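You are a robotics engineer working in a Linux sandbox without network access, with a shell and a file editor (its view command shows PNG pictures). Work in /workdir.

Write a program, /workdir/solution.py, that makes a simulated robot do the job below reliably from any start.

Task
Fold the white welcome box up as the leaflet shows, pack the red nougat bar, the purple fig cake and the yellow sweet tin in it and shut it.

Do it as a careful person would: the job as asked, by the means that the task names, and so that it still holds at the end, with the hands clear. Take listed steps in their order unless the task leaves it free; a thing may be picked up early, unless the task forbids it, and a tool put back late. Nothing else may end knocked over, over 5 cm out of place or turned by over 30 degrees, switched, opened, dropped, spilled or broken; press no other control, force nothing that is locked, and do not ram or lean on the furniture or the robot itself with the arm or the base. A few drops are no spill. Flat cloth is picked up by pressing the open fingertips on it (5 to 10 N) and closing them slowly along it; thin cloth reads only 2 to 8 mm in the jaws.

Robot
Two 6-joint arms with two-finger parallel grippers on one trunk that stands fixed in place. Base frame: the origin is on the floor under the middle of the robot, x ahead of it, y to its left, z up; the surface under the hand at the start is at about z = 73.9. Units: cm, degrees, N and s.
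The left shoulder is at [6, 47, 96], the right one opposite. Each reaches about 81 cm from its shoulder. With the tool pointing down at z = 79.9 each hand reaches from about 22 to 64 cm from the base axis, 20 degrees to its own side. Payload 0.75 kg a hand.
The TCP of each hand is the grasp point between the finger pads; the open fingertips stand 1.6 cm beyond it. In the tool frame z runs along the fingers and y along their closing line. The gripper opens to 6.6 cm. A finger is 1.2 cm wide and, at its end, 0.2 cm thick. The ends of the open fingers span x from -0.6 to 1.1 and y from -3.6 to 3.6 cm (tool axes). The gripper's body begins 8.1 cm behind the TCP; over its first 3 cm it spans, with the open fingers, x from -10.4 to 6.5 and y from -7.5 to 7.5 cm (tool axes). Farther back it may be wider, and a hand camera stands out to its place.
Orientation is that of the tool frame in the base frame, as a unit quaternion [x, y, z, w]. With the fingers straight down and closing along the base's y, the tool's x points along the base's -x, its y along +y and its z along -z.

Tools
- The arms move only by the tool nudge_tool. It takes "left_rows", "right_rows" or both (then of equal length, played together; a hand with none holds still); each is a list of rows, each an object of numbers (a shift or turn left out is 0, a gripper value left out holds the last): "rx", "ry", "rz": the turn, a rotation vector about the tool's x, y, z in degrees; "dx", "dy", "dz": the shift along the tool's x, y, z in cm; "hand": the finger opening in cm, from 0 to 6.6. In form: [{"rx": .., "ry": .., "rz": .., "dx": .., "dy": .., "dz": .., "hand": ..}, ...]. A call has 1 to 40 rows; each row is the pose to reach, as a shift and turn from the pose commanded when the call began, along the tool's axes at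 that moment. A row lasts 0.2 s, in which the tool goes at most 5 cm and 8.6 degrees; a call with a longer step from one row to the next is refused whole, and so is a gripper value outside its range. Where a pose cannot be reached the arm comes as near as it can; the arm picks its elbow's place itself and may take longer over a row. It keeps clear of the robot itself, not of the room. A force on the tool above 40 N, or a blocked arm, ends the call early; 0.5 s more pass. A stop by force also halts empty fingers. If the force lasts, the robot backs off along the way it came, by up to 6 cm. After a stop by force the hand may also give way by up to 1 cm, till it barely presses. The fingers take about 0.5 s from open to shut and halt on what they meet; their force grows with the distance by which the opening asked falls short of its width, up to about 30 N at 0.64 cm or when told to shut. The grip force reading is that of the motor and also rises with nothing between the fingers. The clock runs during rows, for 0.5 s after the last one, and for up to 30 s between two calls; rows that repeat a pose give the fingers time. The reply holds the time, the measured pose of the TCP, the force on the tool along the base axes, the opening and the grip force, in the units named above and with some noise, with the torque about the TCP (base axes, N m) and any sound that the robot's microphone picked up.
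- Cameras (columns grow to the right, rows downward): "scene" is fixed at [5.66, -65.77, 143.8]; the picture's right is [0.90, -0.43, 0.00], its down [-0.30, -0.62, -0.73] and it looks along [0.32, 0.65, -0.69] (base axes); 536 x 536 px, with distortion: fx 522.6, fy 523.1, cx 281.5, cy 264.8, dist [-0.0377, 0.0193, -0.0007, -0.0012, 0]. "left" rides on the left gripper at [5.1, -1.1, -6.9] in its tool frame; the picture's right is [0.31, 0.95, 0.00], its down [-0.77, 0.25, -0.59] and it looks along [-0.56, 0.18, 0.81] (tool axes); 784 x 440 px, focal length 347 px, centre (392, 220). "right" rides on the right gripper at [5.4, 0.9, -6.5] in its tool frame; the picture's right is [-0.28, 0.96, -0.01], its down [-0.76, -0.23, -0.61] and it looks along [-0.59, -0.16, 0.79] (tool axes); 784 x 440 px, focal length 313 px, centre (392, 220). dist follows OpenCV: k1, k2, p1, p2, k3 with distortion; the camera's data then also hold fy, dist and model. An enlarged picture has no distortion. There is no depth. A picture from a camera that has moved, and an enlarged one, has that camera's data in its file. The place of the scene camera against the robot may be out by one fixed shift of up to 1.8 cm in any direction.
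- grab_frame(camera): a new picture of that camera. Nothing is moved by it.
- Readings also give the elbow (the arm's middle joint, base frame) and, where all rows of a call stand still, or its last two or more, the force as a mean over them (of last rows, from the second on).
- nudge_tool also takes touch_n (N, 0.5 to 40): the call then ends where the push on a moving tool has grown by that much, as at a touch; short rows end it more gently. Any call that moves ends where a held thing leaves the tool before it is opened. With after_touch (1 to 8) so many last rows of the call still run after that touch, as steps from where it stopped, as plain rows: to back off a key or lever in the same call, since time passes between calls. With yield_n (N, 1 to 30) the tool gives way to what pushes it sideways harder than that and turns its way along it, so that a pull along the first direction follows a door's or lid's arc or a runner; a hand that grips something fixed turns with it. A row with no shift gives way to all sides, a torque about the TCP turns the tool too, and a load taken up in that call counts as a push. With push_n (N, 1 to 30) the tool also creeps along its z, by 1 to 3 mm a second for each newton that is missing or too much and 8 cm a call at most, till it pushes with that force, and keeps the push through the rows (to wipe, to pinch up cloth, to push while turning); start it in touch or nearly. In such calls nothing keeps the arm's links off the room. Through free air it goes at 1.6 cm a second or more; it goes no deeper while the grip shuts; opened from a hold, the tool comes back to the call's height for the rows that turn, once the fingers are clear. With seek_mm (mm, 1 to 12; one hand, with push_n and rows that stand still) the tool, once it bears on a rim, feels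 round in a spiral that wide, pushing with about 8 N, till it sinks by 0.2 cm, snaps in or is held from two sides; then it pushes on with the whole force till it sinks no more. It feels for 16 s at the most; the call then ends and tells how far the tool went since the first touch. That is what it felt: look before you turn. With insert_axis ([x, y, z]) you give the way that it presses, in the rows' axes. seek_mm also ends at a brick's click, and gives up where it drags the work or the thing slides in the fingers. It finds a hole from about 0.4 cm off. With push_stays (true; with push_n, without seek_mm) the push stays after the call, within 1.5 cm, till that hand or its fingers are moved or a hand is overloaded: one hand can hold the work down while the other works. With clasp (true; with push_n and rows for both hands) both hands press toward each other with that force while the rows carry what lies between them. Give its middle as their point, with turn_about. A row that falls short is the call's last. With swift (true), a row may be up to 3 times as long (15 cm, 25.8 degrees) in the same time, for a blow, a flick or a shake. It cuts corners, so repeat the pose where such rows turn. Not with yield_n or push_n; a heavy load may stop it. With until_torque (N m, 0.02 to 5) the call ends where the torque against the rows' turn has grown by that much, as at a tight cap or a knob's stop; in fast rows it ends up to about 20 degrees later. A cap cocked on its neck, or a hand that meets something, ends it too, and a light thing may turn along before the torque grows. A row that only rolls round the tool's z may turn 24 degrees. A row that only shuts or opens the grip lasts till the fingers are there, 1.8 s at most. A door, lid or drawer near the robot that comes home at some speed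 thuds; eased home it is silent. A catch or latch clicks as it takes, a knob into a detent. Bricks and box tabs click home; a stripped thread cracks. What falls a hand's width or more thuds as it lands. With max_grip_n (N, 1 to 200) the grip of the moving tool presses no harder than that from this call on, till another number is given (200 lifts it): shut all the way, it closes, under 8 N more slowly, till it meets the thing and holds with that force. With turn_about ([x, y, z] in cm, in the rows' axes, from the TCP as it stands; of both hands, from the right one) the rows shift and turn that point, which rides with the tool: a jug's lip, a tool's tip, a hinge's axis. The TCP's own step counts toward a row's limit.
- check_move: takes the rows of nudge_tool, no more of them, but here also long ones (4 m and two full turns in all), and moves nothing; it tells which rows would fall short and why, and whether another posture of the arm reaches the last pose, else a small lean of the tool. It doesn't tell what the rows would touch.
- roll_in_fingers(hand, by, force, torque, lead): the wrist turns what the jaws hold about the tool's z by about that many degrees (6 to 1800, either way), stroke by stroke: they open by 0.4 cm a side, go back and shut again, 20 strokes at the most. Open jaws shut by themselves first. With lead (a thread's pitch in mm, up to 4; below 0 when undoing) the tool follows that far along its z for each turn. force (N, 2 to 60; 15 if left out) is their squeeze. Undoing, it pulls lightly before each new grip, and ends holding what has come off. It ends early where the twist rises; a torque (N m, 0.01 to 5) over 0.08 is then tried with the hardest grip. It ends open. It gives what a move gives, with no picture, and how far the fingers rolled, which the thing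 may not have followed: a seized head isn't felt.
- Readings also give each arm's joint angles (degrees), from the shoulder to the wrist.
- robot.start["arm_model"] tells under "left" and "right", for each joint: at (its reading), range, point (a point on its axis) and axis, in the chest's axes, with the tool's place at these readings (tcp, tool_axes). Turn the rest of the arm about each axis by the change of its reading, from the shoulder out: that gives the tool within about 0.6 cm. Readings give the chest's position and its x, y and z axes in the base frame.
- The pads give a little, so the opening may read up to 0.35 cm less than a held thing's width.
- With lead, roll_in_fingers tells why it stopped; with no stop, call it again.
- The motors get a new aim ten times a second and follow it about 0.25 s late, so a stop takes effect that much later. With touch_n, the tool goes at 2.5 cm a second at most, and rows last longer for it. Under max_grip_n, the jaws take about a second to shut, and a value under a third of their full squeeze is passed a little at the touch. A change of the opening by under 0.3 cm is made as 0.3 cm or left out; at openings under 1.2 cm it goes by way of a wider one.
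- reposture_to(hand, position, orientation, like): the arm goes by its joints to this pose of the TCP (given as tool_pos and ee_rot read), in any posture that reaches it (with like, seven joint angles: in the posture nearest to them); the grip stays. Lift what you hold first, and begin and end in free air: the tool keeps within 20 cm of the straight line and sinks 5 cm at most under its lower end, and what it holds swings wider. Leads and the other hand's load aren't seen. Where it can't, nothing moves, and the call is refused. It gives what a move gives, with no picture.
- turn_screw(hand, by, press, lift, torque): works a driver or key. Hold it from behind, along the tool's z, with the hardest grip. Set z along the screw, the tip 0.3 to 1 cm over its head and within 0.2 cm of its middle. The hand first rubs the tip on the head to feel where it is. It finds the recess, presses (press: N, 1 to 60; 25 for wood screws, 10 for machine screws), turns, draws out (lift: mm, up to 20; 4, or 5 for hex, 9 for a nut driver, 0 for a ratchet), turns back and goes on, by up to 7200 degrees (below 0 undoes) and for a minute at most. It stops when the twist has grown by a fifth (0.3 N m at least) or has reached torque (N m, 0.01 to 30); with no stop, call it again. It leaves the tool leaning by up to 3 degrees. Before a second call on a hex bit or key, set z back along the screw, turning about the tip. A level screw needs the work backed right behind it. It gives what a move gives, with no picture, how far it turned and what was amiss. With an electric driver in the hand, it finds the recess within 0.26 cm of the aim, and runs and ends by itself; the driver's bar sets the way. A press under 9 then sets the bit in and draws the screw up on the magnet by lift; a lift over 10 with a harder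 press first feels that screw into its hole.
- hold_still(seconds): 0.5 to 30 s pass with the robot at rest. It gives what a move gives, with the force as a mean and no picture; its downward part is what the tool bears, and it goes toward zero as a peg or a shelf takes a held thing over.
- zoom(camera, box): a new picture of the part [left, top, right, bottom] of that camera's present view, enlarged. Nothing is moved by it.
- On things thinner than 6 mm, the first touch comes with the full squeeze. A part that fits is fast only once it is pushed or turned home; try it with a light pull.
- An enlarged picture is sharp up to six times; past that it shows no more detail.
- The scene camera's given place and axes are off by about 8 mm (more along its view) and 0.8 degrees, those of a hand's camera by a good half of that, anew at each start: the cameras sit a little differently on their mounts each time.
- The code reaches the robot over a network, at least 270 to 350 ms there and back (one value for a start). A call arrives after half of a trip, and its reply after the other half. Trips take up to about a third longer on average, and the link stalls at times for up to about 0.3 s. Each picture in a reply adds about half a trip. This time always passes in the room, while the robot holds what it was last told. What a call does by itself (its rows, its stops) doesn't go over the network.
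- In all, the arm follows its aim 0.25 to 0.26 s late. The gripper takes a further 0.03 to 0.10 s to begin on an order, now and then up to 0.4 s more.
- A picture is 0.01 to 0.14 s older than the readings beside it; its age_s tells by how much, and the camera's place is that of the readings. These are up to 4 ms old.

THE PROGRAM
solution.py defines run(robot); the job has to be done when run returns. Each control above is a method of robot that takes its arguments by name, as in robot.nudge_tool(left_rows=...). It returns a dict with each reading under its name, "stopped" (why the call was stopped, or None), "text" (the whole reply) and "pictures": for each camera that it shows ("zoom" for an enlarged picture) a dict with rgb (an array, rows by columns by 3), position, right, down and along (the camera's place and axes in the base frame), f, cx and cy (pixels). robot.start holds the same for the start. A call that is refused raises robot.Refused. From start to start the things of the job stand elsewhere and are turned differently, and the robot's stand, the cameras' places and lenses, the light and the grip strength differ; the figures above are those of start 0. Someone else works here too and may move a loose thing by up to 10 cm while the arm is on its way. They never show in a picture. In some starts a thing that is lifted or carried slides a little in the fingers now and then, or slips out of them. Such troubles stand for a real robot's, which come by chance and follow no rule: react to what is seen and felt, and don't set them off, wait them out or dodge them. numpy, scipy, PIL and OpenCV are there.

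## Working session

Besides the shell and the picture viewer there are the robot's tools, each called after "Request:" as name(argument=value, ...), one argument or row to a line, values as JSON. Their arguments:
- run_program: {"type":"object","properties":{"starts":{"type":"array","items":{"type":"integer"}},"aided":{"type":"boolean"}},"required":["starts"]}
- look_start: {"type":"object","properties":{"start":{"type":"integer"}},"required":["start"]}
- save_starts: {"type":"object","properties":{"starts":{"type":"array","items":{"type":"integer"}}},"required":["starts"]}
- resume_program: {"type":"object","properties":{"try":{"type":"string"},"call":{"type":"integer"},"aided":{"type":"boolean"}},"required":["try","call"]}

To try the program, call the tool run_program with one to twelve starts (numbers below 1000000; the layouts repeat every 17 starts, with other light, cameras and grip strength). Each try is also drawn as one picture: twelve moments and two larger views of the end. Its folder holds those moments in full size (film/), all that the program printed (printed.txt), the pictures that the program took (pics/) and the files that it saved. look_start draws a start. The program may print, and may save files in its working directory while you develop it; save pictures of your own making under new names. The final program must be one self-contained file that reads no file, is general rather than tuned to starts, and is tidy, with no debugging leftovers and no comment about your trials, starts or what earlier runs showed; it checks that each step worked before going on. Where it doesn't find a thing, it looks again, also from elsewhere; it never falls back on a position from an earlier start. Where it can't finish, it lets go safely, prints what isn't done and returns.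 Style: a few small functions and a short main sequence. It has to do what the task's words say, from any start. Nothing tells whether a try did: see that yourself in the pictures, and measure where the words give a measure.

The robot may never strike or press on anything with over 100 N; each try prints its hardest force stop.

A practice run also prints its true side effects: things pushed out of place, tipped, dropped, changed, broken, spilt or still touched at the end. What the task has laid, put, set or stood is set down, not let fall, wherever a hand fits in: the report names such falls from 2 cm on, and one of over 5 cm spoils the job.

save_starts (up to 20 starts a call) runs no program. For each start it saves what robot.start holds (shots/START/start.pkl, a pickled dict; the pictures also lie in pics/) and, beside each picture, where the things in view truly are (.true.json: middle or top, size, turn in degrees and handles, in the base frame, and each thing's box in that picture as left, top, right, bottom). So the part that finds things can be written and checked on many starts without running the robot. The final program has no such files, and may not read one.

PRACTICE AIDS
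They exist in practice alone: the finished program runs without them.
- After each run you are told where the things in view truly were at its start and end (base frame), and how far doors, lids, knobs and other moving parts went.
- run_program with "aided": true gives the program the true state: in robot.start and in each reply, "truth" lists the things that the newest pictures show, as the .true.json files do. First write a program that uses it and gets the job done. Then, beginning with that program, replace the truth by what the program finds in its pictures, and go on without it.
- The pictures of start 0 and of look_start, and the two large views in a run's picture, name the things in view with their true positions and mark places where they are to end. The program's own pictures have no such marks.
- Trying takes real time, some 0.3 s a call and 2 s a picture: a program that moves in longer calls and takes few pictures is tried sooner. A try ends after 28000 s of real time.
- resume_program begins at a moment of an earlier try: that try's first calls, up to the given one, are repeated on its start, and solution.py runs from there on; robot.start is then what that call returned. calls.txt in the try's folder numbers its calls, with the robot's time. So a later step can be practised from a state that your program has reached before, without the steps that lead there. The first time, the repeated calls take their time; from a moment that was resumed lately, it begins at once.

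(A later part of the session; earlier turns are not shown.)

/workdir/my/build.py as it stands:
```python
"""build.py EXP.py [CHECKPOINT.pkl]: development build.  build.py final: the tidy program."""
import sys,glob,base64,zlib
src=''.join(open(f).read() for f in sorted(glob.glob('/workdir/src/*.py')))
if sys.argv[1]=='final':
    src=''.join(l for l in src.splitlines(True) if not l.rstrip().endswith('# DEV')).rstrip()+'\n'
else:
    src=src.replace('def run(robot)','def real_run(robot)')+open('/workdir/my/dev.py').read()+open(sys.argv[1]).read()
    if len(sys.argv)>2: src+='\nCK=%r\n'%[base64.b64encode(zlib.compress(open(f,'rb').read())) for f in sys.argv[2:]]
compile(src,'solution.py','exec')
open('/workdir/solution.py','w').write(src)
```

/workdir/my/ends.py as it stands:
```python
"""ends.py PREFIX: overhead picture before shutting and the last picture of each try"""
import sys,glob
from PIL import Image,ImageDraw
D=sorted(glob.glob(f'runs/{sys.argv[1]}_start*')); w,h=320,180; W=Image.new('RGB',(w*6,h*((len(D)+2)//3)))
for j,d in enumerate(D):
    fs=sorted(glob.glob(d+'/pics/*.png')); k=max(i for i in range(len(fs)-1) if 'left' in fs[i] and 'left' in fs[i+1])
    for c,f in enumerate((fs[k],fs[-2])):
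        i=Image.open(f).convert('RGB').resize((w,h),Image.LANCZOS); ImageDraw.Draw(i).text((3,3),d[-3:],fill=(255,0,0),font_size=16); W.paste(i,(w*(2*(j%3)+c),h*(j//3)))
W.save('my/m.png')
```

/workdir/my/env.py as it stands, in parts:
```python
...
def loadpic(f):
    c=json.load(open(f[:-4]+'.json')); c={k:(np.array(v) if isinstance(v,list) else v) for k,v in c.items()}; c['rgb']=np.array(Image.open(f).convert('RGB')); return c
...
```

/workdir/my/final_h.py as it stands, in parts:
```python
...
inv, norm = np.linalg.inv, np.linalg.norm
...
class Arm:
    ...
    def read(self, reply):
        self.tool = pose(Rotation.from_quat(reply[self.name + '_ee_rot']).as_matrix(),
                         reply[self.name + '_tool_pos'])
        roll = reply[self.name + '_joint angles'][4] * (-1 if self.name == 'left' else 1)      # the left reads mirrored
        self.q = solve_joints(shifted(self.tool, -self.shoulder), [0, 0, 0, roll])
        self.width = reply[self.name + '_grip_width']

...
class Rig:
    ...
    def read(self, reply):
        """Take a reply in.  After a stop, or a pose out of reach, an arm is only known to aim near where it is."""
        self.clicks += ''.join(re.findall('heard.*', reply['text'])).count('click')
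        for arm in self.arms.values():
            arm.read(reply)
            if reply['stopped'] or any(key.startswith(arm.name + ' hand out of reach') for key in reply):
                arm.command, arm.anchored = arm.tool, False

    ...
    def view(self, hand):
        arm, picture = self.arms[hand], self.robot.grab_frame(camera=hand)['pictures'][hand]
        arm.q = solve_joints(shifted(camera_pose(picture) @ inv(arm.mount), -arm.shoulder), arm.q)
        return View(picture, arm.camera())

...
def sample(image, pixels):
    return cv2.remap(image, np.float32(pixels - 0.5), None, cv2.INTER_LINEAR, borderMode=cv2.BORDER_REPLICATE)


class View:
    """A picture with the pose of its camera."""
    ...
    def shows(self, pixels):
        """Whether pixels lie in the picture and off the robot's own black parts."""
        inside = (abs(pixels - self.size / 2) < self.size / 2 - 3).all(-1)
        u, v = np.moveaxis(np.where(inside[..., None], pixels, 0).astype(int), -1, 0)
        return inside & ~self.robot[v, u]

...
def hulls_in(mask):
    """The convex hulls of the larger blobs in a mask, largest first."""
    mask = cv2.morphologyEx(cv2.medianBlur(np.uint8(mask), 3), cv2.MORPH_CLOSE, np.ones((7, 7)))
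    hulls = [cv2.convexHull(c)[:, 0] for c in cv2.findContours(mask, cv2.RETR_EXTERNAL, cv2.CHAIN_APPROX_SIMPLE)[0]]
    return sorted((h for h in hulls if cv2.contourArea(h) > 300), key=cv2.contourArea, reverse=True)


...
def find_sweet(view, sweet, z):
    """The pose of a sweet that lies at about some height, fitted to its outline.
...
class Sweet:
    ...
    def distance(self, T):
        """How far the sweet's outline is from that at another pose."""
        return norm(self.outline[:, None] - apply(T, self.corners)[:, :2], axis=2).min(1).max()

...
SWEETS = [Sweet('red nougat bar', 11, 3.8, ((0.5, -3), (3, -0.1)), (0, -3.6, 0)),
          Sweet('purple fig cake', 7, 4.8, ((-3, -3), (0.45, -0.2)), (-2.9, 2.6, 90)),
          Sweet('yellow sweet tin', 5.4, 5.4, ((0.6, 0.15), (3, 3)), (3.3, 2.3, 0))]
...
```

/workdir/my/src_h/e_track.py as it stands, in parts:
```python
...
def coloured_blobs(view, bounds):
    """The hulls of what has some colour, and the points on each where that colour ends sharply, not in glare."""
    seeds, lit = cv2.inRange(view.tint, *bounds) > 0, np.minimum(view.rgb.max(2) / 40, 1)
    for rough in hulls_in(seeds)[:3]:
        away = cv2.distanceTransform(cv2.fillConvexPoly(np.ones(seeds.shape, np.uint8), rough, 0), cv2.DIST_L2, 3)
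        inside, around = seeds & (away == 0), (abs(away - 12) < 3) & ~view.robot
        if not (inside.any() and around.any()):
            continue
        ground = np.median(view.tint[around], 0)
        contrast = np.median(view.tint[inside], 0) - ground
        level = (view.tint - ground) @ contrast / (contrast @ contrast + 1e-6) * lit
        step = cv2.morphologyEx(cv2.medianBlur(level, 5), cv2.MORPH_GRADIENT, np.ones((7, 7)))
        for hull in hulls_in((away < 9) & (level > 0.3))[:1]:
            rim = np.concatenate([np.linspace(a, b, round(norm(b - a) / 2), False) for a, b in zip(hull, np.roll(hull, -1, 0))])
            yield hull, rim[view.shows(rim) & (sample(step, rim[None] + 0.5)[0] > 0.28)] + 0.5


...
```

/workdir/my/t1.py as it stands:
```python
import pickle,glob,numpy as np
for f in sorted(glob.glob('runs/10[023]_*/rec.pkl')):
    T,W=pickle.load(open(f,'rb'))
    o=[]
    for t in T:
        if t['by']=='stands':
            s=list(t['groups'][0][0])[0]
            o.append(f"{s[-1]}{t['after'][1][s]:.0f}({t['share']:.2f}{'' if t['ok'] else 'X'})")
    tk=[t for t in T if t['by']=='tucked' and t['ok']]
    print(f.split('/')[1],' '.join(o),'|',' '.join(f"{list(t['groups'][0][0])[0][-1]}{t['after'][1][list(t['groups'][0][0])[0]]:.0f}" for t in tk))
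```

View /workdir/my/m.png

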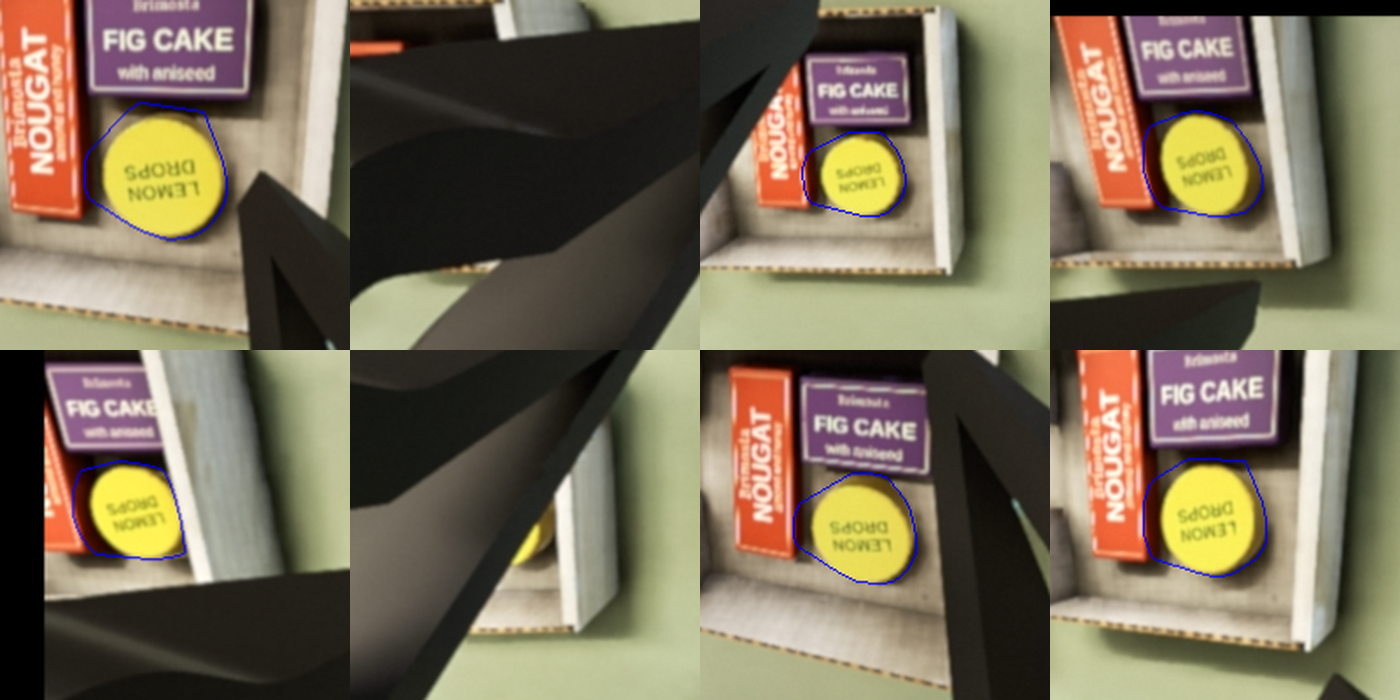

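```bash
cd /workdir; cat my/rec.log | wc -l; cat > my/t4.py <<'E'
exec(open('/workdir/my/env.py').read())
import pickle,sys,glob
cv2.setNumThreads(1)
L=[]
log=lambda *a:L.append(a[2:])
def make(levels,off):
    def coloured_blobs(view, bounds):
        seeds, lit = cv2.inRange(view.tint, *bounds) > 0, np.minimum(view.rgb.max(2) / 40, 1)
        for rough in hulls_in(seeds)[:3]:
            away = cv2.distanceTransform(cv2.fillConvexPoly(np.ones(seeds.shape, np.uint8), rough, 0), cv2.DIST_L2, 3)
            inside, around = seeds & (away == 0), (abs(away - 12) < 3) & ~view.robot
            if not (inside.any() and around.any()):
                continue
            ground = np.median(view.tint[around], 0)
            contrast = np.median(view.tint[inside], 0) - ground
            level = (view.tint - ground) @ contrast / (contrast @ contrast + 1e-6) * lit
            step = cv2.morphologyEx(cv2.medianBlur(level, 5), cv2.MORPH_GRADIENT, np.ones((7, 7)))
            for reach,least in levels:
              for hull in hulls_in((away < reach) & (level > least))[:1]:
                rim = np.concatenate([np.linspace(a, b, round(norm(b - a) / 2), False) for a, b in zip(hull, np.roll(hull, -1, 0))])
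                yield hull, rim[view.shows(rim) & (sample(step, rim[None] + 0.5)[0] > 0.28)] + 0.5
    return coloured_blobs
for f in sorted(glob.glob('runs/103_*/rec.pkl')):
    T,W=pickle.load(open(f,'rb'))
    if len(W)<30: continue
    ws=[w for w in W if w['i']==2 and w['at'] is not None and norm(w['at'][:2,3]-[40.3,1.3])<3.5 and int(w['V'][0].split('/')[-1][:3])>500]
    for w in ws:
        v=View(loadpic(w['V'][0]),w['V'][1]); s=SWEETS[2]; s.at=w['at']; o=[]
        for lv in ((9,.3),(9,.6),(3,.3),(3,.5)):
            coloured_blobs=make([lv],0); L.clear(); r=find_sweet(v,s,w['z'])
            l=[x for x in L if norm(x[0][:2]-s.at[:2,3])<5]
            o.append(f"{'OK' if r is not None else '--'} d{norm(l[0][0][:2]-s.at[:2,3]):.1f} z{l[0][0][2]:5.2f} m{l[0][1]:.2f} s{l[0][2]:.2f}" if l else 'none')
        print(w['V'][0][14:],' | '.join(o))
E
python3 my/t4.py
```

```text
17
23456/pics/752_left.png OK d0.1 z 0.50 m0.16 s1.00 | OK d0.3 z-0.08 m0.16 s1.03 | OK d0.1 z 0.35 m0.15 s1.00 | OK d0.2 z 0.02 m0.17 s1.01
314159/pics/705_left.png OK d0.5 z-0.00 m0.13 s1.00 | OK d0.7 z-0.60 m0.17 s1.01 | OK d0.5 z-0.00 m0.13 s1.00 | OK d0.6 z-0.39 m0.16 s0.97
555555/pics/715_left.png -- d1.1 z 2.50 m0.31 s0.89 | OK d0.5 z 0.48 m0.40 s1.06 | OK d0.5 z 0.85 m0.22 s0.99 | OK d0.4 z 0.19 m0.24 s1.01
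555555/pics/717_left.png none | none | none | none
555555/pics/719_left.png -- d1.1 z 2.97 m0.61 s1.05 | -- d0.9 z 1.59 m0.66 s1.13 | OK d0.6 z 0.93 m0.44 s1.06 | OK d0.8 z 0.04 m0.50 s1.08
555555/pics/721_left.png -- d1.3 z 3.77 m0.35 s1.00 | -- d0.5 z 2.29 m0.37 s1.01 | OK d0.5 z 1.33 m0.24 s0.92 | OK d0.7 z 0.07 m0.27 s0.93
555555/pics/723_left.png -- d2.1 z 0.03 m0.76 s1.04 | -- d2.1 z-0.02 m0.61 s1.00 | -- d1.9 z-0.00 m0.83 s0.86 | -- d2.1 z-0.01 m0.88 s0.83
555555/pics/725_left.png none | none | none | none
555555/pics/727_left.png -- d0.8 z 1.18 m0.66 s1.06 | -- d0.7 z 0.17 m0.60 s1.09 | OK d0.5 z 0.46 m0.28 s1.05 | OK d0.5 z 0.01 m0.25 s1.03
555555/pics/729_left.png -- d1.0 z 3.75 m0.26 s0.92 | -- d0.4 z 2.31 m0.23 s0.99 | OK d0.5 z 1.53 m0.22 s0.94 | OK d0.6 z 0.20 m0.25 s0.95
662/pics/755_left.png OK d0.1 z 0.34 m0.17 s1.01 | OK d0.4 z-0.38 m0.16 s1.00 | OK d0.1 z 0.17 m0.14 s1.00 | OK d0.3 z-0.15 m0.14 s1.02
663/pics/757_left.png OK d0.2 z 0.34 m0.19 s0.92 | OK d0.3 z-0.23 m0.19 s1.02 | OK d0.2 z 0.22 m0.18 s0.96 | OK d0.2 z 0.01 m0.18 s1.02
664/pics/730_left.png OK d0.1 z 1.02 m0.33 s0.98 | OK d0.4 z-0.10 m0.19 s0.98 | OK d0.2 z 0.18 m0.13 s1.02 | OK d0.3 z-0.02 m0.16 s0.99
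665/pics/765_left.png OK d0.3 z 0.07 m0.11 s1.00 | OK d0.6 z-0.39 m0.16 s1.01 | OK d0.4 z 0.04 m0.11 s1.01 | OK d0.5 z-0.21 m0.14 s0.99
666/pics/749_left.png OK d0.1 z 0.34 m0.14 s1.00 | OK d0.3 z-0.15 m0.17 s0.97 | OK d0.1 z 0.32 m0.13 s1.00 | OK d0.2 z 0.00 m0.15 s0.97
7014/pics/731_left.png OK d0.1 z 0.38 m0.11 s1.00 | OK d0.2 z-0.19 m0.11 s1.02 | OK d0.0 z 0.26 m0.09 s1.00 | OK d0.1 z-0.00 m0.10 s0.99
867530/pics/754_left.png OK d0.4 z 1.22 m0.27 s0.94 | OK d0.1 z-0.00 m0.18 s1.01 | OK d0.1 z 0.35 m0.16 s0.99 | OK d0.1 z 0.04 m0.19 s1.02
90017/pics/744_left.png OK d0.2 z 0.35 m0.27 s1.02 | OK d0.4 z-0.30 m0.21 s0.96 | OK d0.2 z 0.05 m0.13 s1.01 | OK d0.3 z-0.07 m0.18 s0.99
```

```bash
cd /workdir; python3 - <<'E'
p='src/e_track.py'; s=open(p).read()
old="""        for hull in hulls_in((away < 9) & (level > 0.3))[:1]:
"""
new="""        wide, tight = (away < 9) & (level > 0.3), (away < 3) & (level > 0.5)      # the wide one may take in a neighbour
        for hull in hulls_in(wide)[:1] + hulls_in(tight)[:1]:
"""
assert old in s; open(p,'w').write(s.replace(old,new))
E
cat > my/t5.py <<'E'
exec(open('/workdir/my/env.py').read())
import pickle,sys,glob
cv2.setNumThreads(1)
L=[]
log=lambda *a:L.append(a[2:])
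n=dict(same=0,none=0,new=0,diff=0,lost=0)
for f in sorted(sum((glob.glob(p+'/rec.pkl') for p in sys.argv[1:]),[])):
    T,W=pickle.load(open(f,'rb')); last=None
    for k,w in enumerate(W):
        if last!=w['V'][0]: v=View(loadpic(w['V'][0]),w['V'][1]); last=w['V'][0]
        s=SWEETS[w['i']]; s.at=w['at']; L.clear(); r=find_sweet(v,s,w['z'])
        if r is None: n['none' if w['r'] is None else 'lost']+=1; continue
        if w['r'] is not None and norm(r-w['r'])<1e-3: n['same']+=1; continue
        kind='new' if w['r'] is None else 'diff'; n[kind]+=1
        nxt=next((u['r'] for u in W[k:] if u['i']==w['i'] and u['r'] is not None),None)
        d=[]
        for ref in (w['at'],nxt):
            s.at=ref; d.append(99 if ref is None else round(float(s.distance(r)),1))
        print(kind,w['V'][0][5:],s.name,d,L[-1],'!!!' if min(d)>2.2 else '')
print(n)
E
timeout 570 python3 my/t5.py 'runs/103_*'
```

```text
new 103_start555555/pics/715_left.png yellow sweet tin [0.5, 99] (array([40.09,  1.37,  0.19, 41.96]), np.float64(0.24), np.float64(1.01)) 
new 103_start555555/pics/719_left.png yellow sweet tin [0.8, 99] (array([ 40.04,   1.  ,   0.04, 148.72]), np.float64(0.5), np.float64(1.08)) 
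new 103_start555555/pics/721_left.png purple fig cake [0.5, 0.4] (array([33.75,  1.17, -0.12, 91.63]), np.float64(0.46), np.float64(0.53)) 
new 103_start555555/pics/721_left.png yellow sweet tin [0.8, 99] (array([ 39.88,   1.13,   0.07, 124.18]), np.float64(0.27), np.float64(0.93)) 
new 103_start555555/pics/727_left.png purple fig cake [0.2, 0.5] (array([34.31,  1.23,  0.  , 92.2 ]), np.float64(0.08), np.float64(0.44)) 
new 103_start555555/pics/727_left.png yellow sweet tin [0.5, 99] (array([ 40.27,   1.23,   0.01, 137.89]), np.float64(0.25), np.float64(1.03)) 
new 103_start555555/pics/729_left.png yellow sweet tin [0.7, 99] (array([40.04,  1.16,  0.2 , 38.28]), np.float64(0.25), np.float64(0.95)) 
{'same': 511, 'none': 268, 'new': 7, 'diff': 0, 'lost': 0}
```

```bash
cd /workdir; python3 my/build.py final; grep -n 'DEV\|[^.]log(\|peek\|seen(\| st(' solution.py; python3 -c "import ast;ast.parse(open('solution.py').read())"; diff my/final_h.py solution.py; cp solution.py my/final_i.py; rm -rf my/src_i; cp -r src my/src_i; wc -l solution.py
```

```text
737c737,738
<         for hull in hulls_in((away < 9) & (level > 0.3))[:1]:
---
>         wide, tight = (away < 9) & (level > 0.3), (away < 3) & (level > 0.5)      # the wide one may take in a neighbour
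>         for hull in hulls_in(wide)[:1] + hulls_in(tight)[:1]:
1024a1026,1028
>         if box.folds[side] > 73:                # from right above, the crease of a shaded side looks like an upright edge
>             look(rig, box, HANDS, angles(side, 45, 84), angles(ear, -3, 48))
>             stand_by(rig, 'left')
1605 solution.py
```

Request:
run_program(
  starts=[51234,555555,641],
)

```text
start 51234: the program ran to its end; ended at 1849 s after 710 calls; force stops 1, the hardest at 40 N; side effects: none; picture: runs/107_start51234/film.png
truly, at the start (base frame, cm): white welcome box middle [35.5, -1.2, 73.9], turned 162.0 degrees; red nougat bar middle [27.0, 32.7, 74.7], turned -117.0 degrees; white welcome box inside top [35.5, -1.4, 74.1], turned 162.0 degrees; purple fig cake middle [40.6, 32.0, 74.8], turned 62.0 degrees; yellow sweet tin middle [41.3, 21.5, 74.8], turned -151.0 degrees; white welcome box back wall middle [32.1, -11.9, 73.9], turned to -0.0 degrees (shut 90.0, open 0.0); white welcome box left side middle [45.7, -4.5, 73.9], turned to -0.0 degrees (shut 90.0, open 0.0); white welcome box front wall middle [39.0, 9.4, 73.9], turned to -0.0 degrees (shut 90.0, open 0.0); white welcome box left back ear middle [42.3, -15.2, 73.9], turned to 0.0 degrees (shut 90.0, open 0.0); white welcome box wall top middle [39.9, 12.2, 73.9], turned to -0.0 degrees (shut 90.0, open 0.0); white welcome box left front ear middle [49.2, 6.2, 73.9], turned to -0.0 degrees (shut 90.0, open 0.0); white welcome box inner wall middle [40.7, 14.9, 73.9], turned to -0.0 degrees (shut 90.0, open 0.0); white welcome box lid middle [28.8, -22.1, 73.9], turned to 0.0 degrees (shut 90.0, open 0.0); white welcome box left lid wing middle [37.9, -25.4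, 73.9], turned to 0.0 degrees (shut 90.0, open 0.0); tennis ball middle [60.7, 6.3, 77.5], turned 91.0 degrees; box leaflet middle [58.8, -24.4, 87.0], turned -92.0 degrees
truly, at the end (base frame, cm): white welcome box wall top middle [36.1, 10.0, 79.0], turned to 88.8 degrees (shut 90.0, open 0.0); white welcome box front wall middle [36.0, 10.4, 76.5], turned to 89.4 degrees (shut 90.0, open 0.0); white welcome box inner wall middle [36.1, 9.7, 76.5], turned to 90.4 degrees (shut 90.0, open 0.0); white welcome box lid flap middle [36.1, 9.2, 76.3], turned to 85.1 degrees (shut 90.0, open 0.0); white welcome box lid middle [36.6, 1.0, 78.7], turned to 94.6 degrees (shut 90.0, open 0.0); white welcome box right lid wing middle [29.0, 0.8, 76.7], turned to 94.8 degrees (shut 90.0, open 0.0); white welcome box right side middle [28.4, 1.2, 76.5], turned to 89.8 degrees (shut 90.0, open 0.0); box leaflet middle [59.8, -24.3, 87.0], turned -90.0 degrees; white welcome box left lid wing middle [44.1, 1.7, 76.7], turned to 93.6 degrees (shut 90.0, open 0.0); white welcome box left side middle [44.7, 2.2, 76.5], turned to 89.6 degrees (shut 90.0, open 0.0); white welcome box back wall middle [37.0, -7.0, 76.5], turned to 87.7 degrees (shut 90.0, open 0.0); tennis ball middle [60.7, 6.3, 77.5], turned 91.0 degrees; blue trinket dish middle [60.7, 6.3, 74.8], turned -89.0 degrees
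truly, parts that move: white welcome box back wall turns from 90 (shut) to 0 (open) degrees: -0 at the start, -10 to 90.5 on the way, 87.7 at the end; white welcome box left side turns from 90 (shut) to 0 (open) degrees: -0 at the start, -0.1 to 137.7 on the way, 89.6 at the end; white welcome box front wall turns from 90 (shut) to 0 (open) degrees: -0 at the start, -0 to 90.6 on the way, 89.4 at the end; white welcome box left back ear turns from 90 (shut) to 0 (open) degrees: 0 at the start, -8.5 to 162.7 on the way, 89.5 at the end; white welcome box wall top turns from 90 (shut) to 0 (open) degrees: -0 at the start, -0 to 97.4 on the way, 88.8 at the end; white welcome box left front ear turns from 90 (shut) to 0 (open) degrees: -0 at the start, -7.1 to 154.1 on the way, 89.6 at the end; white welcome box inner wall turns from 90 (shut) to 0 (open) degrees: -0 at the start, -0 to 100 on the way, 90.4 at the end; white welcome box lid turns from 90 (shut) to 0 (open) degrees: 0 at the start, -6.3 to 94.6 on the way, 94.6 at the end
The box is folded, packed and shut.

start 555555: the program ran to its end; ended at 1818 s after 698 calls; force stops 1, the hardest at 40 N; side effects: none; picture: runs/107_start555555/film.png
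truly, at the start (base frame, cm): white welcome box middle [37.6, -17.7, 74.1], turned -161.0 degrees; red nougat bar middle [29.0, 7.2, 74.9], turned 150.0 degrees; white welcome box inside top [37.6, -17.9, 74.2], turned -161.0 degrees; purple fig cake middle [39.2, 16.2, 74.9], turned 117.0 degrees; yellow sweet tin middle [53.0, 2.8, 74.9], turned -72.0 degrees; white welcome box inner wall middle [32.0, -1.7, 74.1], turned to -0.0 degrees (shut 90.0, open 0.0); white welcome box right side middle [27.4, -21.2, 74.1], turned to -0.0 degrees (shut 90.0, open 0.0); white welcome box back wall middle [41.2, -28.3, 74.1], turned to -0.0 degrees (shut 90.0, open 0.0); white welcome box right back ear middle [31.1, -31.8, 74.1], turned to 0.0 degrees (shut 90.0, open 0.0); white welcome box wall top middle [33.0, -4.4, 74.1], turned to -0.0 degrees (shut 90.0, open 0.0); white welcome box front wall middle [33.9, -7.1, 74.1], turned to -0.0 degrees (shut 90.0, open 0.0); white welcome box left front ear middle [44.0, -3.6, 74.1], turned to -0.0 degrees (shut 90.0, open 0.0); white welcome box left side middle [47.7, -14.2, 74.1], turned to -0.0 degrees (shut 90.0, open 0.0); white welcome box right front ear middle [23.8, -10.6, 74.1], turned to -0.0 degrees (shut 90.0, open 0.0); white welcome box left back ear middle [51.3, -24.8, 74.1], turned to 0.0 degrees (shut 90.0, open 0.0); white welcome box lid middle [44.7, -38.5, 74.1], turned to 0.0 degrees (shut 90.0, open 0.0)
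truly, at the end (base frame, cm): white welcome box wall top middle [36.1, 10.1, 79.2], turned to 88.5 degrees (shut 90.0, open 0.0); white welcome box front wall middle [36.1, 10.5, 76.7], turned to 89.4 degrees (shut 90.0, open 0.0); white welcome box inner wall middle [36.1, 9.8, 76.7], turned to 90.7 degrees (shut 90.0, open 0.0); white welcome box lid middle [36.3, 1.1, 78.9], turned to 94.6 degrees (shut 90.0, open 0.0); white welcome box right side middle [28.1, 1.7, 76.7], turned to 89.7 degrees (shut 90.0, open 0.0); white welcome box right lid wing middle [28.7, 1.2, 76.9], turned to 95.1 degrees (shut 90.0, open 0.0); white welcome box left side middle [44.4, 1.9, 76.7], turned to 89.7 degrees (shut 90.0, open 0.0); tennis ball middle [55.2, 20.8, 77.6], turned 43.0 degrees; blue trinket dish middle [55.2, 20.8, 74.9], turned -137.0 degrees; white welcome box back wall middle [36.4, -7.0, 76.7], turned to 87.7 degrees (shut 90.0, open 0.0); box leaflet middle [69.2, -36.8, 87.2], turned -84.0 degrees
truly, parts that move: white welcome box inner wall turns from 90 (shut) to 0 (open) degrees: -0 at the start, -0.1 to 100.2 on the way, 90.7 at the end; white welcome box right side turns from 90 (shut) to 0 (open) degrees: -0 at the start, -0 to 138.3 on the way, 89.7 at the end; white welcome box back wall turns from 90 (shut) to 0 (open) degrees: -0 at the start, -9.6 to 90.5 on the way, 87.7 at the end; white welcome box right back ear turns from 90 (shut) to 0 (open) degrees: 0 at the start, -8.8 to 159.4 on the way, 89.5 at the end; white welcome box wall top turns from 90 (shut) to 0 (open) degrees: -0 at the start, -0.1 to 97.3 on the way, 88.5 at the end; white welcome box front wall turns from 90 (shut) to 0 (open) degrees: -0 at the start, -0.1 to 90.6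 on the way, 89.4 at the end; white welcome box left front ear turns from 90 (shut) to 0 (open) degrees: -0 at the start, -9 to 157.5 on the way, 89.6 at the end; white welcome box left side turns from 90 (shut) to 0 (open) degrees: -0 at the start, -0.1 to 139.9 on the way, 89.7 at the end
The box is folded, packed and shut.

start 641: the program ran to its end; ended at 1883 s after 705 calls; force stops 0; side effects: none; picture: runs/107_start641/film.png
truly, at the start (base frame, cm): white welcome box middle [37.6, -17.7, 74.9], turned -161.0 degrees; red nougat bar middle [29.0, 7.2, 75.7], turned 150.0 degrees; white welcome box inside top [37.6, -17.9, 75.1], turned -161.0 degrees; purple fig cake middle [39.2, 16.2, 75.8], turned 117.0 degrees; yellow sweet tin middle [53.0, 2.8, 75.8], turned -72.0 degrees; white welcome box front wall middle [33.9, -7.1, 74.9], turned to -0.0 degrees (shut 90.0, open 0.0); white welcome box right side middle [27.4, -21.2, 74.9], turned to -0.0 degrees (shut 90.0, open 0.0); white welcome box right front ear middle [23.8, -10.6, 74.9], turned to -0.0 degrees (shut 90.0, open 0.0); white welcome box wall top middle [33.0, -4.4, 74.9], turned to -0.0 degrees (shut 90.0, open 0.0); white welcome box inner wall middle [32.0, -1.7, 74.9], turned to -0.0 degrees (shut 90.0, open 0.0); white welcome box left side middle [47.7, -14.2, 74.9], turned to -0.0 degrees (shut 90.0, open 0.0); white welcome box left front ear middle [44.0, -3.6, 74.9], turned to -0.0 degrees (shut 90.0, open 0.0); white welcome box back wall middle [41.2, -28.3, 74.9], turned to -0.0 degrees (shut 90.0, open 0.0); white welcome box right back ear middle [31.1, -31.8, 74.9], turned to 0.0 degrees (shut 90.0, open 0.0); white welcome box left back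 ear middle [51.3, -24.8, 74.9], turned to 0.0 degrees (shut 90.0, open 0.0); white welcome box lid middle [44.7, -38.5, 74.9], turned to 0.0 degrees (shut 90.0, open 0.0)
truly, at the end (base frame, cm): white welcome box wall top middle [35.3, 10.1, 80.0], turned to 88.0 degrees (shut 90.0, open 0.0); white welcome box front wall middle [35.3, 10.4, 77.5], turned to 89.4 degrees (shut 90.0, open 0.0); white welcome box inner wall middle [35.3, 9.7, 77.5], turned to 91.2 degrees (shut 90.0, open 0.0); white welcome box lid middle [35.7, 1.0, 79.7], turned to 94.6 degrees (shut 90.0, open 0.0); white welcome box right side middle [27.5, 1.4, 77.5], turned to 89.6 degrees (shut 90.0, open 0.0); white welcome box right lid wing middle [28.2, 0.9, 77.7], turned to 94.8 degrees (shut 90.0, open 0.0); white welcome box left lid wing middle [43.2, 1.6, 77.7], turned to 96.2 degrees (shut 90.0, open 0.0); white welcome box left side middle [43.8, 2.1, 77.5], turned to 89.6 degrees (shut 90.0, open 0.0); tennis ball middle [55.2, 20.8, 78.5], turned 43.0 degrees; blue trinket dish middle [55.2, 20.8, 75.8], turned -137.0 degrees; white welcome box back wall middle [36.0, -7.1, 77.5], turned to 87.7 degrees (shut 90.0, open 0.0); box leaflet middle [69.2, -36.8, 88.0], turned -84.0 degrees
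truly, parts that move: white welcome box front wall turns from 90 (shut) to 0 (open) degrees: -0 at the start, -0.1 to 90.6 on the way, 89.4 at the end; white welcome box right side turns from 90 (shut) to 0 (open) degrees: -0 at the start, -0 to 137.5 on the way, 89.6 at the end; white welcome box right front ear turns from 90 (shut) to 0 (open) degrees: -0 at the start, -4.8 to 162.7 on the way, 89.6 at the end; white welcome box wall top turns from 90 (shut) to 0 (open) degrees: -0 at the start, -0 to 97.2 on the way, 88 at the end; white welcome box inner wall turns from 90 (shut) to 0 (open) degrees: -0 at the start, -0 to 109.2 on the way, 91.2 at the end; white welcome box left side turns from 90 (shut) to 0 (open) degrees: -0 at the start, -0.1 to 138.9 on the way, 89.6 at the end; white welcome box left front ear turns from 90 (shut) to 0 (open) degrees: -0 at the start, -8.4 to 158.2 on the way, 89.6 at the end; white welcome box back wall turns from 90 (shut) to 0 (open) degrees: -0 at the start, -9.3 to 90.5 on the way, 87.7 at the end
The box is folded, packed and shut.
```

```bash
cd /workdir; tail -24 my/rec.log | grep -v 'left over 0'; python3 my/ends.py 107; timeout 500 python3 my/t5.py 'runs/100_*' 'runs/102_*'; python3 my/t1.py | grep -v '^103'
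```

```text
new 100_start630/pics/065_left.png red nougat bar [9.9, 0.2] (array([37.73, 26.88, -0.47, 49.51]), np.float64(0.06), np.float64(0.61)) 
{'same': 1088, 'none': 560, 'new': 1, 'diff': 0, 'lost': 0}
100_start630  | 
100_start631 +-1(0.90) +23(0.86) +36(0.82) +67(0.71) +76(0.81) -0(0.93) -25(0.96) -41(0.92) -63(0.88) -71(0.87) -78(0.87) | -92 -89 +90 +87
100_start632 +-0(1.00) +25(0.99) +41(0.94) +62(0.95) +75(0.97) -1(0.97) -25(0.97) -43(0.92) -67(0.90) -79(0.88) | -88 -91 +91 +89
100_start633 +-0(0.94) +-0(0.93) +24(0.88) +34(0.84) +67(0.76) +81(0.88) -0(0.96) -25(0.89) -39(0.85) -64(0.83) -75(0.88) | -90 -91 +89 +91
100_start634 +-1(0.92) +15(0.78) +32(0.80) +69(0.78) +78(0.82) --0(0.96) -25(0.94) -43(0.88) -64(0.84) -69(0.82) -77(0.87) | -92 -92 +91 +90
100_start635 +-0(0.96) +24(0.93) +40(0.90) +63(0.85) +75(0.89) -1(0.97) -26(0.95) -40(0.91) -67(0.87) -78(0.88) | -91 -91 +92 +90
100_start636 +-0(0.95) +21(0.90) +33(0.89) +60(0.81) +74(0.95) -1(0.92) -23(0.97) -40(0.93) -63(0.88) -74(0.90) | -90 -90 +91 +92
100_start637 +-0(0.79) +24(0.87) +40(0.84) +66(0.69) +75(0.87) -2(0.97) -26(0.94) -44(0.91) -71(0.90) -92(0.76) | -95 -98 +92 +90
100_start638 +-0(0.98) +24(0.97) +41(0.92) +66(0.91) +75(0.93) -0(0.94) -25(0.95) -42(0.90) -67(0.86) -76(0.89) | -90 -91 +90 +90
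100_start639 +0(0.87) +25(0.82) +41(0.80) +66(0.68) +76(0.86) -0(0.97) -25(0.97) -46(0.90) -71(0.91) -89(0.77) | -92 -97 +91 +88
100_start640 +-0(1.00) +24(0.99) +40(0.96) +62(0.93) +77(0.95) -2(0.97) -25(0.98) -42(0.93) -67(0.91) -76(0.86) | -91 -88 +94 +89
100_start641 +0(0.93) +22(0.89) +40(0.84) +67(0.85) +76(0.88) -0(0.87) -25(0.94) -44(0.91) -67(0.86) -94(0.64) | -42 -0 -13 -0
102_start650 +-0(0.96) +25(0.93) +37(0.89) +66(0.86) +77(0.91) -0(0.98) -26(0.96) -46(0.90) -70(0.94) -79(0.95) | -81 -80 +78 +78
102_start651 +-1(0.96) +21(0.93) +38(0.87) +66(0.85) +73(0.86) +78(0.88) -1(0.91) -25(0.91) -42(0.89) -66(0.84) -78(0.87) | -78 -79 +79 +80
102_start652 +-0(0.99) +24(0.96) +37(0.92) +66(0.93) +79(0.95) -1(0.95) -26(0.94) -41(0.90) -66(0.87) -81(0.89) | -81 -82 +79 +80
102_start653 +-0(0.94) +0(0.92) +17(0.85) +34(0.89) +64(0.73) +73(0.88) -1(0.97) -25(0.95) -38(0.92) -65(0.87) -76(0.87) | -77 -77 +74 +74
102_start654 +-0(0.95) +22(0.94) +35(0.89) +62(0.79) +66(0.78) +74(0.92) -1(0.88) -26(0.97) -43(0.91) -66(0.90) -81(0.90) | -81 -79 +75 +75
102_start655 +1(0.88) +26(0.92) +42(0.90) +62(0.83) +72(0.86) +79(0.93) -1(0.91) -25(0.97) -44(0.89) -69(0.90) -73(0.86) | -78 -78 +79 +80
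102_start656 +-0(0.89) +12(0.78) +27(0.85) +39(0.82) +69(0.79) +77(0.79) --0(0.98) -25(0.96) -40(0.93) -70(0.92) -78(0.88) | -79 -79 +78 +78
102_start657 +-0(0.99) +25(0.98) +41(0.89) +69(0.88) +79(0.92) -0(0.97) -25(0.97) -42(0.89) -64(0.87) -76(0.84) | -77 -77 +79 +79
102_start658 +-0(1.00) +24(0.97) +41(0.95) +66(0.80) +76(0.96) -0(0.98) -25(0.98) -44(0.90) -69(0.89) -77(0.90) | -81 -80 +76 +76
102_start659 +-1(0.98) +20(0.82) +31(0.91) +59(0.79) +76(0.81) -1(0.88) -25(0.91) -39(0.87) -68(0.91) -80(0.89) | -80 -80 +77 +77
102_start660 +0(0.95) +24(0.92) +40(0.89) +65(0.82) +76(0.87) -2(0.92) -27(0.93) -42(0.86) -67(0.83) -81(0.88) | -81 -80 +76 +76
102_start661 +-1(0.87) +25(0.87) +38(0.83) +68(0.87) +82(0.87) -0(0.96) -25(0.96) -45(0.92) -70(0.90) -82(0.89) | -82 -80 +82 +83
```

View /workdir/my/m.png

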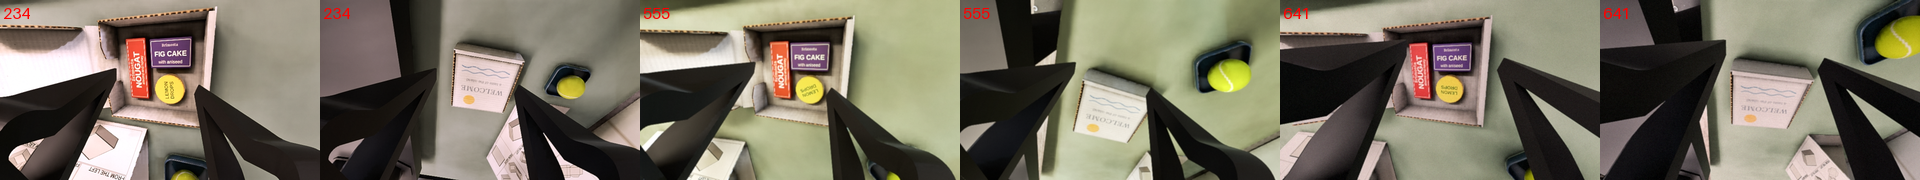

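Request:
run_program(
  starts=[700,701,702,703,704,705,706,707,708,709,710,711],
)

```text
start 700: the program ran to its end; ended at 1942 s after 713 calls; force stops 0; side effects: none; picture: runs/108_start700/film.png
truly, at the start (base frame, cm): white welcome box middle [31.2, -18.4, 73.7], turned 170.0 degrees; red nougat bar middle [22.5, 12.9, 74.5], turned 67.0 degrees; white welcome box inside top [31.2, -18.6, 73.8], turned 170.0 degrees; purple fig cake middle [37.6, 10.1, 74.5], turned 109.0 degrees; yellow sweet tin middle [40.5, 21.8, 74.5], turned 32.0 degrees; white welcome box left side middle [41.7, -20.3, 73.7], turned to -0.0 degrees (shut 90.0, open 0.0); tennis ball middle [50.6, 12.6, 77.2], turned 104.0 degrees; white welcome box inner wall middle [34.2, -1.7, 73.7], turned to -0.0 degrees (shut 90.0, open 0.0); white welcome box wall top middle [33.7, -4.5, 73.7], turned to -0.0 degrees (shut 90.0, open 0.0); white welcome box left back ear middle [39.7, -31.3, 73.7], turned to 0.0 degrees (shut 90.0, open 0.0); white welcome box back wall middle [29.2, -29.4, 73.7], turned to -0.0 degrees (shut 90.0, open 0.0); white welcome box left front ear middle [43.7, -9.3, 73.7], turned to -0.0 degrees (shut 90.0, open 0.0); white welcome box front wall middle [33.2, -7.4, 73.7], turned to -0.0 degrees (shut 90.0, open 0.0); box leaflet middle [59.2, -30.4, 86.8], turned -93.0 degrees; blue trinket dish middle [50.6, 12.6, 74.5], turned -76.0 degrees; white welcome box right side middle [20.6, -16.5, 73.7], turned to -0.0 degrees (shut 90.0, open 0.0)
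truly, at the end (base frame, cm): white welcome box wall top middle [35.4, 10.1, 78.8], turned to 86.2 degrees (shut 90.0, open 0.0); white welcome box front wall middle [35.4, 10.4, 76.2], turned to 89.5 degrees (shut 90.0, open 0.0); white welcome box inner wall middle [35.5, 9.7, 76.3], turned to 93.0 degrees (shut 90.0, open 0.0); white welcome box lid middle [35.9, 1.0, 78.4], turned to 94.6 degrees (shut 90.0, open 0.0); white welcome box right side middle [27.7, 1.3, 76.2], turned to 89.7 degrees (shut 90.0, open 0.0); white welcome box right lid wing middle [28.4, 0.9, 76.5], turned to 95.7 degrees (shut 90.0, open 0.0); tennis ball middle [51.0, 12.7, 77.2], turned 106.0 degrees; box leaflet middle [59.2, -30.4, 86.8], turned -93.0 degrees; white welcome box left lid wing middle [43.4, 1.7, 76.5], turned to 94.0 degrees (shut 90.0, open 0.0); white welcome box left side middle [44.0, 2.1, 76.2], turned to 89.6 degrees (shut 90.0, open 0.0); blue trinket dish middle [51.2, 12.7, 74.5], turned -73.0 degrees; white welcome box back wall middle [36.3, -7.0, 76.2], turned to 87.7 degrees (shut 90.0, open 0.0)
truly, parts that move: white welcome box left side turns from 90 (shut) to 0 (open) degrees: -0 at the start, -0.1 to 140.6 on the way, 89.6 at the end; white welcome box inner wall turns from 90 (shut) to 0 (open) degrees: -0 at the start, -0 to 109.1 on the way, 93 at the end; white welcome box wall top turns from 90 (shut) to 0 (open) degrees: -0 at the start, -0 to 97.2 on the way, 86.2 at the end; white welcome box left back ear turns from 90 (shut) to 0 (open) degrees: 0 at the start, -13.2 to 157.9 on the way, 89.5 at the end; white welcome box back wall turns from 90 (shut) to 0 (open) degrees: -0 at the start, -9.8 to 90.5 on the way, 87.7 at the end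; white welcome box left front ear turns from 90 (shut) to 0 (open) degrees: -0 at the start, -11.8 to 162.3 on the way, 89.6 at the end; white welcome box front wall turns from 90 (shut) to 0 (open) degrees: -0 at the start, -0.2 to 90.5 on the way, 89.5 at the end; white welcome box right side turns from 90 (shut) to 0 (open) degrees: -0 at the start, -0.1 to 139.6 on the way, 89.7 at the end
The box is folded, packed and shut.

start 701: the program ran to its end; ended at 1844 s after 677 calls; force stops 1, the hardest at 40 N; side effects: none; picture: runs/108_start701/film.png
truly, at the start (base frame, cm): white welcome box middle [37.6, -20.9, 74.4], turned -161.0 degrees; red nougat bar middle [29.1, 3.5, 75.2], turned -113.0 degrees; white welcome box inside top [37.6, -21.1, 74.5], turned -161.0 degrees; purple fig cake middle [43.6, 6.3, 75.2], turned 82.0 degrees; yellow sweet tin middle [43.9, 15.1, 75.2], turned -114.0 degrees; white welcome box right side middle [27.4, -24.4, 74.4], turned to -0.0 degrees (shut 90.0, open 0.0); white welcome box back wall middle [41.2, -31.5, 74.4], turned to -0.0 degrees (shut 90.0, open 0.0); white welcome box front wall middle [34.0, -10.3, 74.4], turned to -0.0 degrees (shut 90.0, open 0.0); white welcome box inner wall middle [32.1, -4.9, 74.4], turned to -0.0 degrees (shut 90.0, open 0.0); white welcome box left side middle [47.7, -17.4, 74.4], turned to -0.0 degrees (shut 90.0, open 0.0); white welcome box wall top middle [33.0, -7.6, 74.4], turned to -0.0 degrees (shut 90.0, open 0.0); white welcome box right back ear middle [31.1, -34.9, 74.4], turned to 0.0 degrees (shut 90.0, open 0.0); white welcome box right front ear middle [23.8, -13.7, 74.4], turned to -0.0 degrees (shut 90.0, open 0.0); white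 welcome box left back ear middle [51.3, -28.0, 74.4], turned to 0.0 degrees (shut 90.0, open 0.0); white welcome box left front ear middle [44.1, -6.8, 74.4], turned to -0.0 degrees (shut 90.0, open 0.0); white welcome box lid middle [44.7, -41.7, 74.4], turned to 0.0 degrees (shut 90.0, open 0.0)
truly, at the end (base frame, cm): white welcome box wall top middle [35.9, 10.4, 79.5], turned to 87.7 degrees (shut 90.0, open 0.0); white welcome box front wall middle [35.9, 10.7, 76.9], turned to 89.4 degrees (shut 90.0, open 0.0); white welcome box inner wall middle [35.9, 10.0, 77.0], turned to 91.5 degrees (shut 90.0, open 0.0); white welcome box lid middle [36.2, 1.3, 79.1], turned to 94.6 degrees (shut 90.0, open 0.0); white welcome box right side middle [28.0, 1.8, 76.9], turned to 89.6 degrees (shut 90.0, open 0.0); white welcome box right lid wing middle [28.7, 1.3, 77.1], turned to 95.5 degrees (shut 90.0, open 0.0); white welcome box left lid wing middle [43.7, 1.8, 77.1], turned to 97.1 degrees (shut 90.0, open 0.0); white welcome box left side middle [44.4, 2.3, 76.9], turned to 89.7 degrees (shut 90.0, open 0.0); white welcome box back wall middle [36.5, -6.7, 76.9], turned to 87.7 degrees (shut 90.0, open 0.0); tennis ball middle [67.1, 14.0, 77.9], turned 59.0 degrees; blue trinket dish middle [67.1, 14.0, 75.2], turned -121.0 degrees; box leaflet middle [75.1, -20.7, 87.5], turned -100.0 degrees
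truly, parts that move: white welcome box right side turns from 90 (shut) to 0 (open) degrees: -0 at the start, -0 to 143.5 on the way, 89.6 at the end; white welcome box back wall turns from 90 (shut) to 0 (open) degrees: -0 at the start, -8.9 to 90.5 on the way, 87.7 at the end; white welcome box front wall turns from 90 (shut) to 0 (open) degrees: -0 at the start, -0.1 to 90.6 on the way, 89.4 at the end; white welcome box inner wall turns from 90 (shut) to 0 (open) degrees: -0 at the start, -0 to 109.3 on the way, 91.5 at the end; white welcome box left side turns from 90 (shut) to 0 (open) degrees: -0 at the start, -0.1 to 140.5 on the way, 89.7 at the end; white welcome box wall top turns from 90 (shut) to 0 (open) degrees: -0 at the start, -0 to 97.8 on the way, 87.7 at the end; white welcome box right back ear turns from 90 (shut) to 0 (open) degrees: 0 at the start, -20.3 to 161.5 on the way, 89.5 at the end; white welcome box right front ear turns from 90 (shut) to 0 (open) degrees: -0 at the start, -18.8 to 156.4 on the way, 89.6 at the end
The box is folded, packed and shut.

start 702: the program ran to its end; ended at 1912 s after 709 calls; force stops 0; side effects: none; picture: runs/108_start702/film.png
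truly, at the start (base frame, cm): white welcome box middle [44.4, -16.1, 74.6], turned -173.0 degrees; red nougat bar middle [28.2, 9.2, 75.4], turned -108.0 degrees; white welcome box inside top [44.4, -16.3, 74.7], turned -173.0 degrees; purple fig cake middle [44.3, 10.0, 75.4], turned 17.0 degrees; yellow sweet tin middle [34.8, 9.1, 75.4], turned -111.0 degrees; white welcome box right side middle [33.8, -17.5, 74.6], turned to -0.0 degrees (shut 90.0, open 0.0); white welcome box back wall middle [45.8, -27.3, 74.6], turned to -0.0 degrees (shut 90.0, open 0.0); white welcome box right back ear middle [35.2, -28.6, 74.6], turned to 0.0 degrees (shut 90.0, open 0.0); white welcome box left side middle [55.0, -14.8, 74.6], turned to -0.0 degrees (shut 90.0, open 0.0); white welcome box front wall middle [43.0, -5.0, 74.6], turned to -0.0 degrees (shut 90.0, open 0.0); white welcome box right front ear middle [32.4, -6.3, 74.6], turned to -0.0 degrees (shut 90.0, open 0.0); white welcome box left back ear middle [56.4, -25.9, 74.6], turned to 0.0 degrees (shut 90.0, open 0.0); white welcome box lid middle [47.1, -37.9, 74.6], turned to 0.0 degrees (shut 90.0, open 0.0); white welcome box right lid wing middle [37.5, -39.4, 74.6], turned to 0.0 degrees (shut 90.0, open 0.0); white welcome box wall top middle [42.7, -2.1, 74.6], turned to -0.0 degrees (shut 90.0, open 0.0); white welcome box inner wall middle [42.3, 0.7, 74.6], turned to -0.0 degrees (shut 90.0, open 0.0)
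truly, at the end (base frame, cm): white welcome box wall top middle [36.3, 10.9, 79.7], turned to 87.8 degrees (shut 90.0, open 0.0); white welcome box front wall middle [36.3, 11.2, 77.1], turned to 89.4 degrees (shut 90.0, open 0.0); white welcome box inner wall middle [36.3, 10.5, 77.2], turned to 91.4 degrees (shut 90.0, open 0.0); white welcome box lid middle [36.5, 1.8, 79.3], turned to 94.6 degrees (shut 90.0, open 0.0); white welcome box right side middle [28.3, 2.3, 77.1], turned to 89.7 degrees (shut 90.0, open 0.0); white welcome box right lid wing middle [29.0, 1.9, 77.3], turned to 95.7 degrees (shut 90.0, open 0.0); white welcome box left lid wing middle [44.1, 2.2, 77.3], turned to 93.9 degrees (shut 90.0, open 0.0); white welcome box left side middle [44.7, 2.7, 77.1], turned to 89.7 degrees (shut 90.0, open 0.0); tennis ball middle [57.0, 15.3, 78.1], turned 20.0 degrees; blue trinket dish middle [57.0, 15.3, 75.4], turned -160.0 degrees; white welcome box back wall middle [36.7, -6.3, 77.1], turned to 87.7 degrees (shut 90.0, open 0.0); box leaflet middle [74.0, -15.5, 87.7], turned -93.0 degrees
truly, parts that move: white welcome box right side turns from 90 (shut) to 0 (open) degrees: -0 at the start, -0 to 144.8 on the way, 89.7 at the end; white welcome box back wall turns from 90 (shut) to 0 (open) degrees: -0 at the start, -9.5 to 90.5 on the way, 87.7 at the end; white welcome box right back ear turns from 90 (shut) to 0 (open) degrees: 0 at the start, -23.1 to 157.1 on the way, 89.5 at the end; white welcome box left side turns from 90 (shut) to 0 (open) degrees: -0 at the start, -0.1 to 139.3 on the way, 89.7 at the end; white welcome box front wall turns from 90 (shut) to 0 (open) degrees: -0 at the start, -0.2 to 90.5 on the way, 89.4 at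 the end; white welcome box right front ear turns from 90 (shut) to 0 (open) degrees: -0 at the start, -21.8 to 160.2 on the way, 89.6 at the end; white welcome box left back ear turns from 90 (shut) to 0 (open) degrees: 0 at the start, -9.8 to 158.6 on the way, 89.5 at the end; white welcome box lid turns from 90 (shut) to 0 (open) degrees: 0 at the start, -6.2 to 94.7 on the way, 94.6 at the end
The box is folded, packed and shut.

start 703: the program ran to its end; ended at 1879 s after 718 calls; force stops 0; side effects: none; picture: runs/108_start703/film.png
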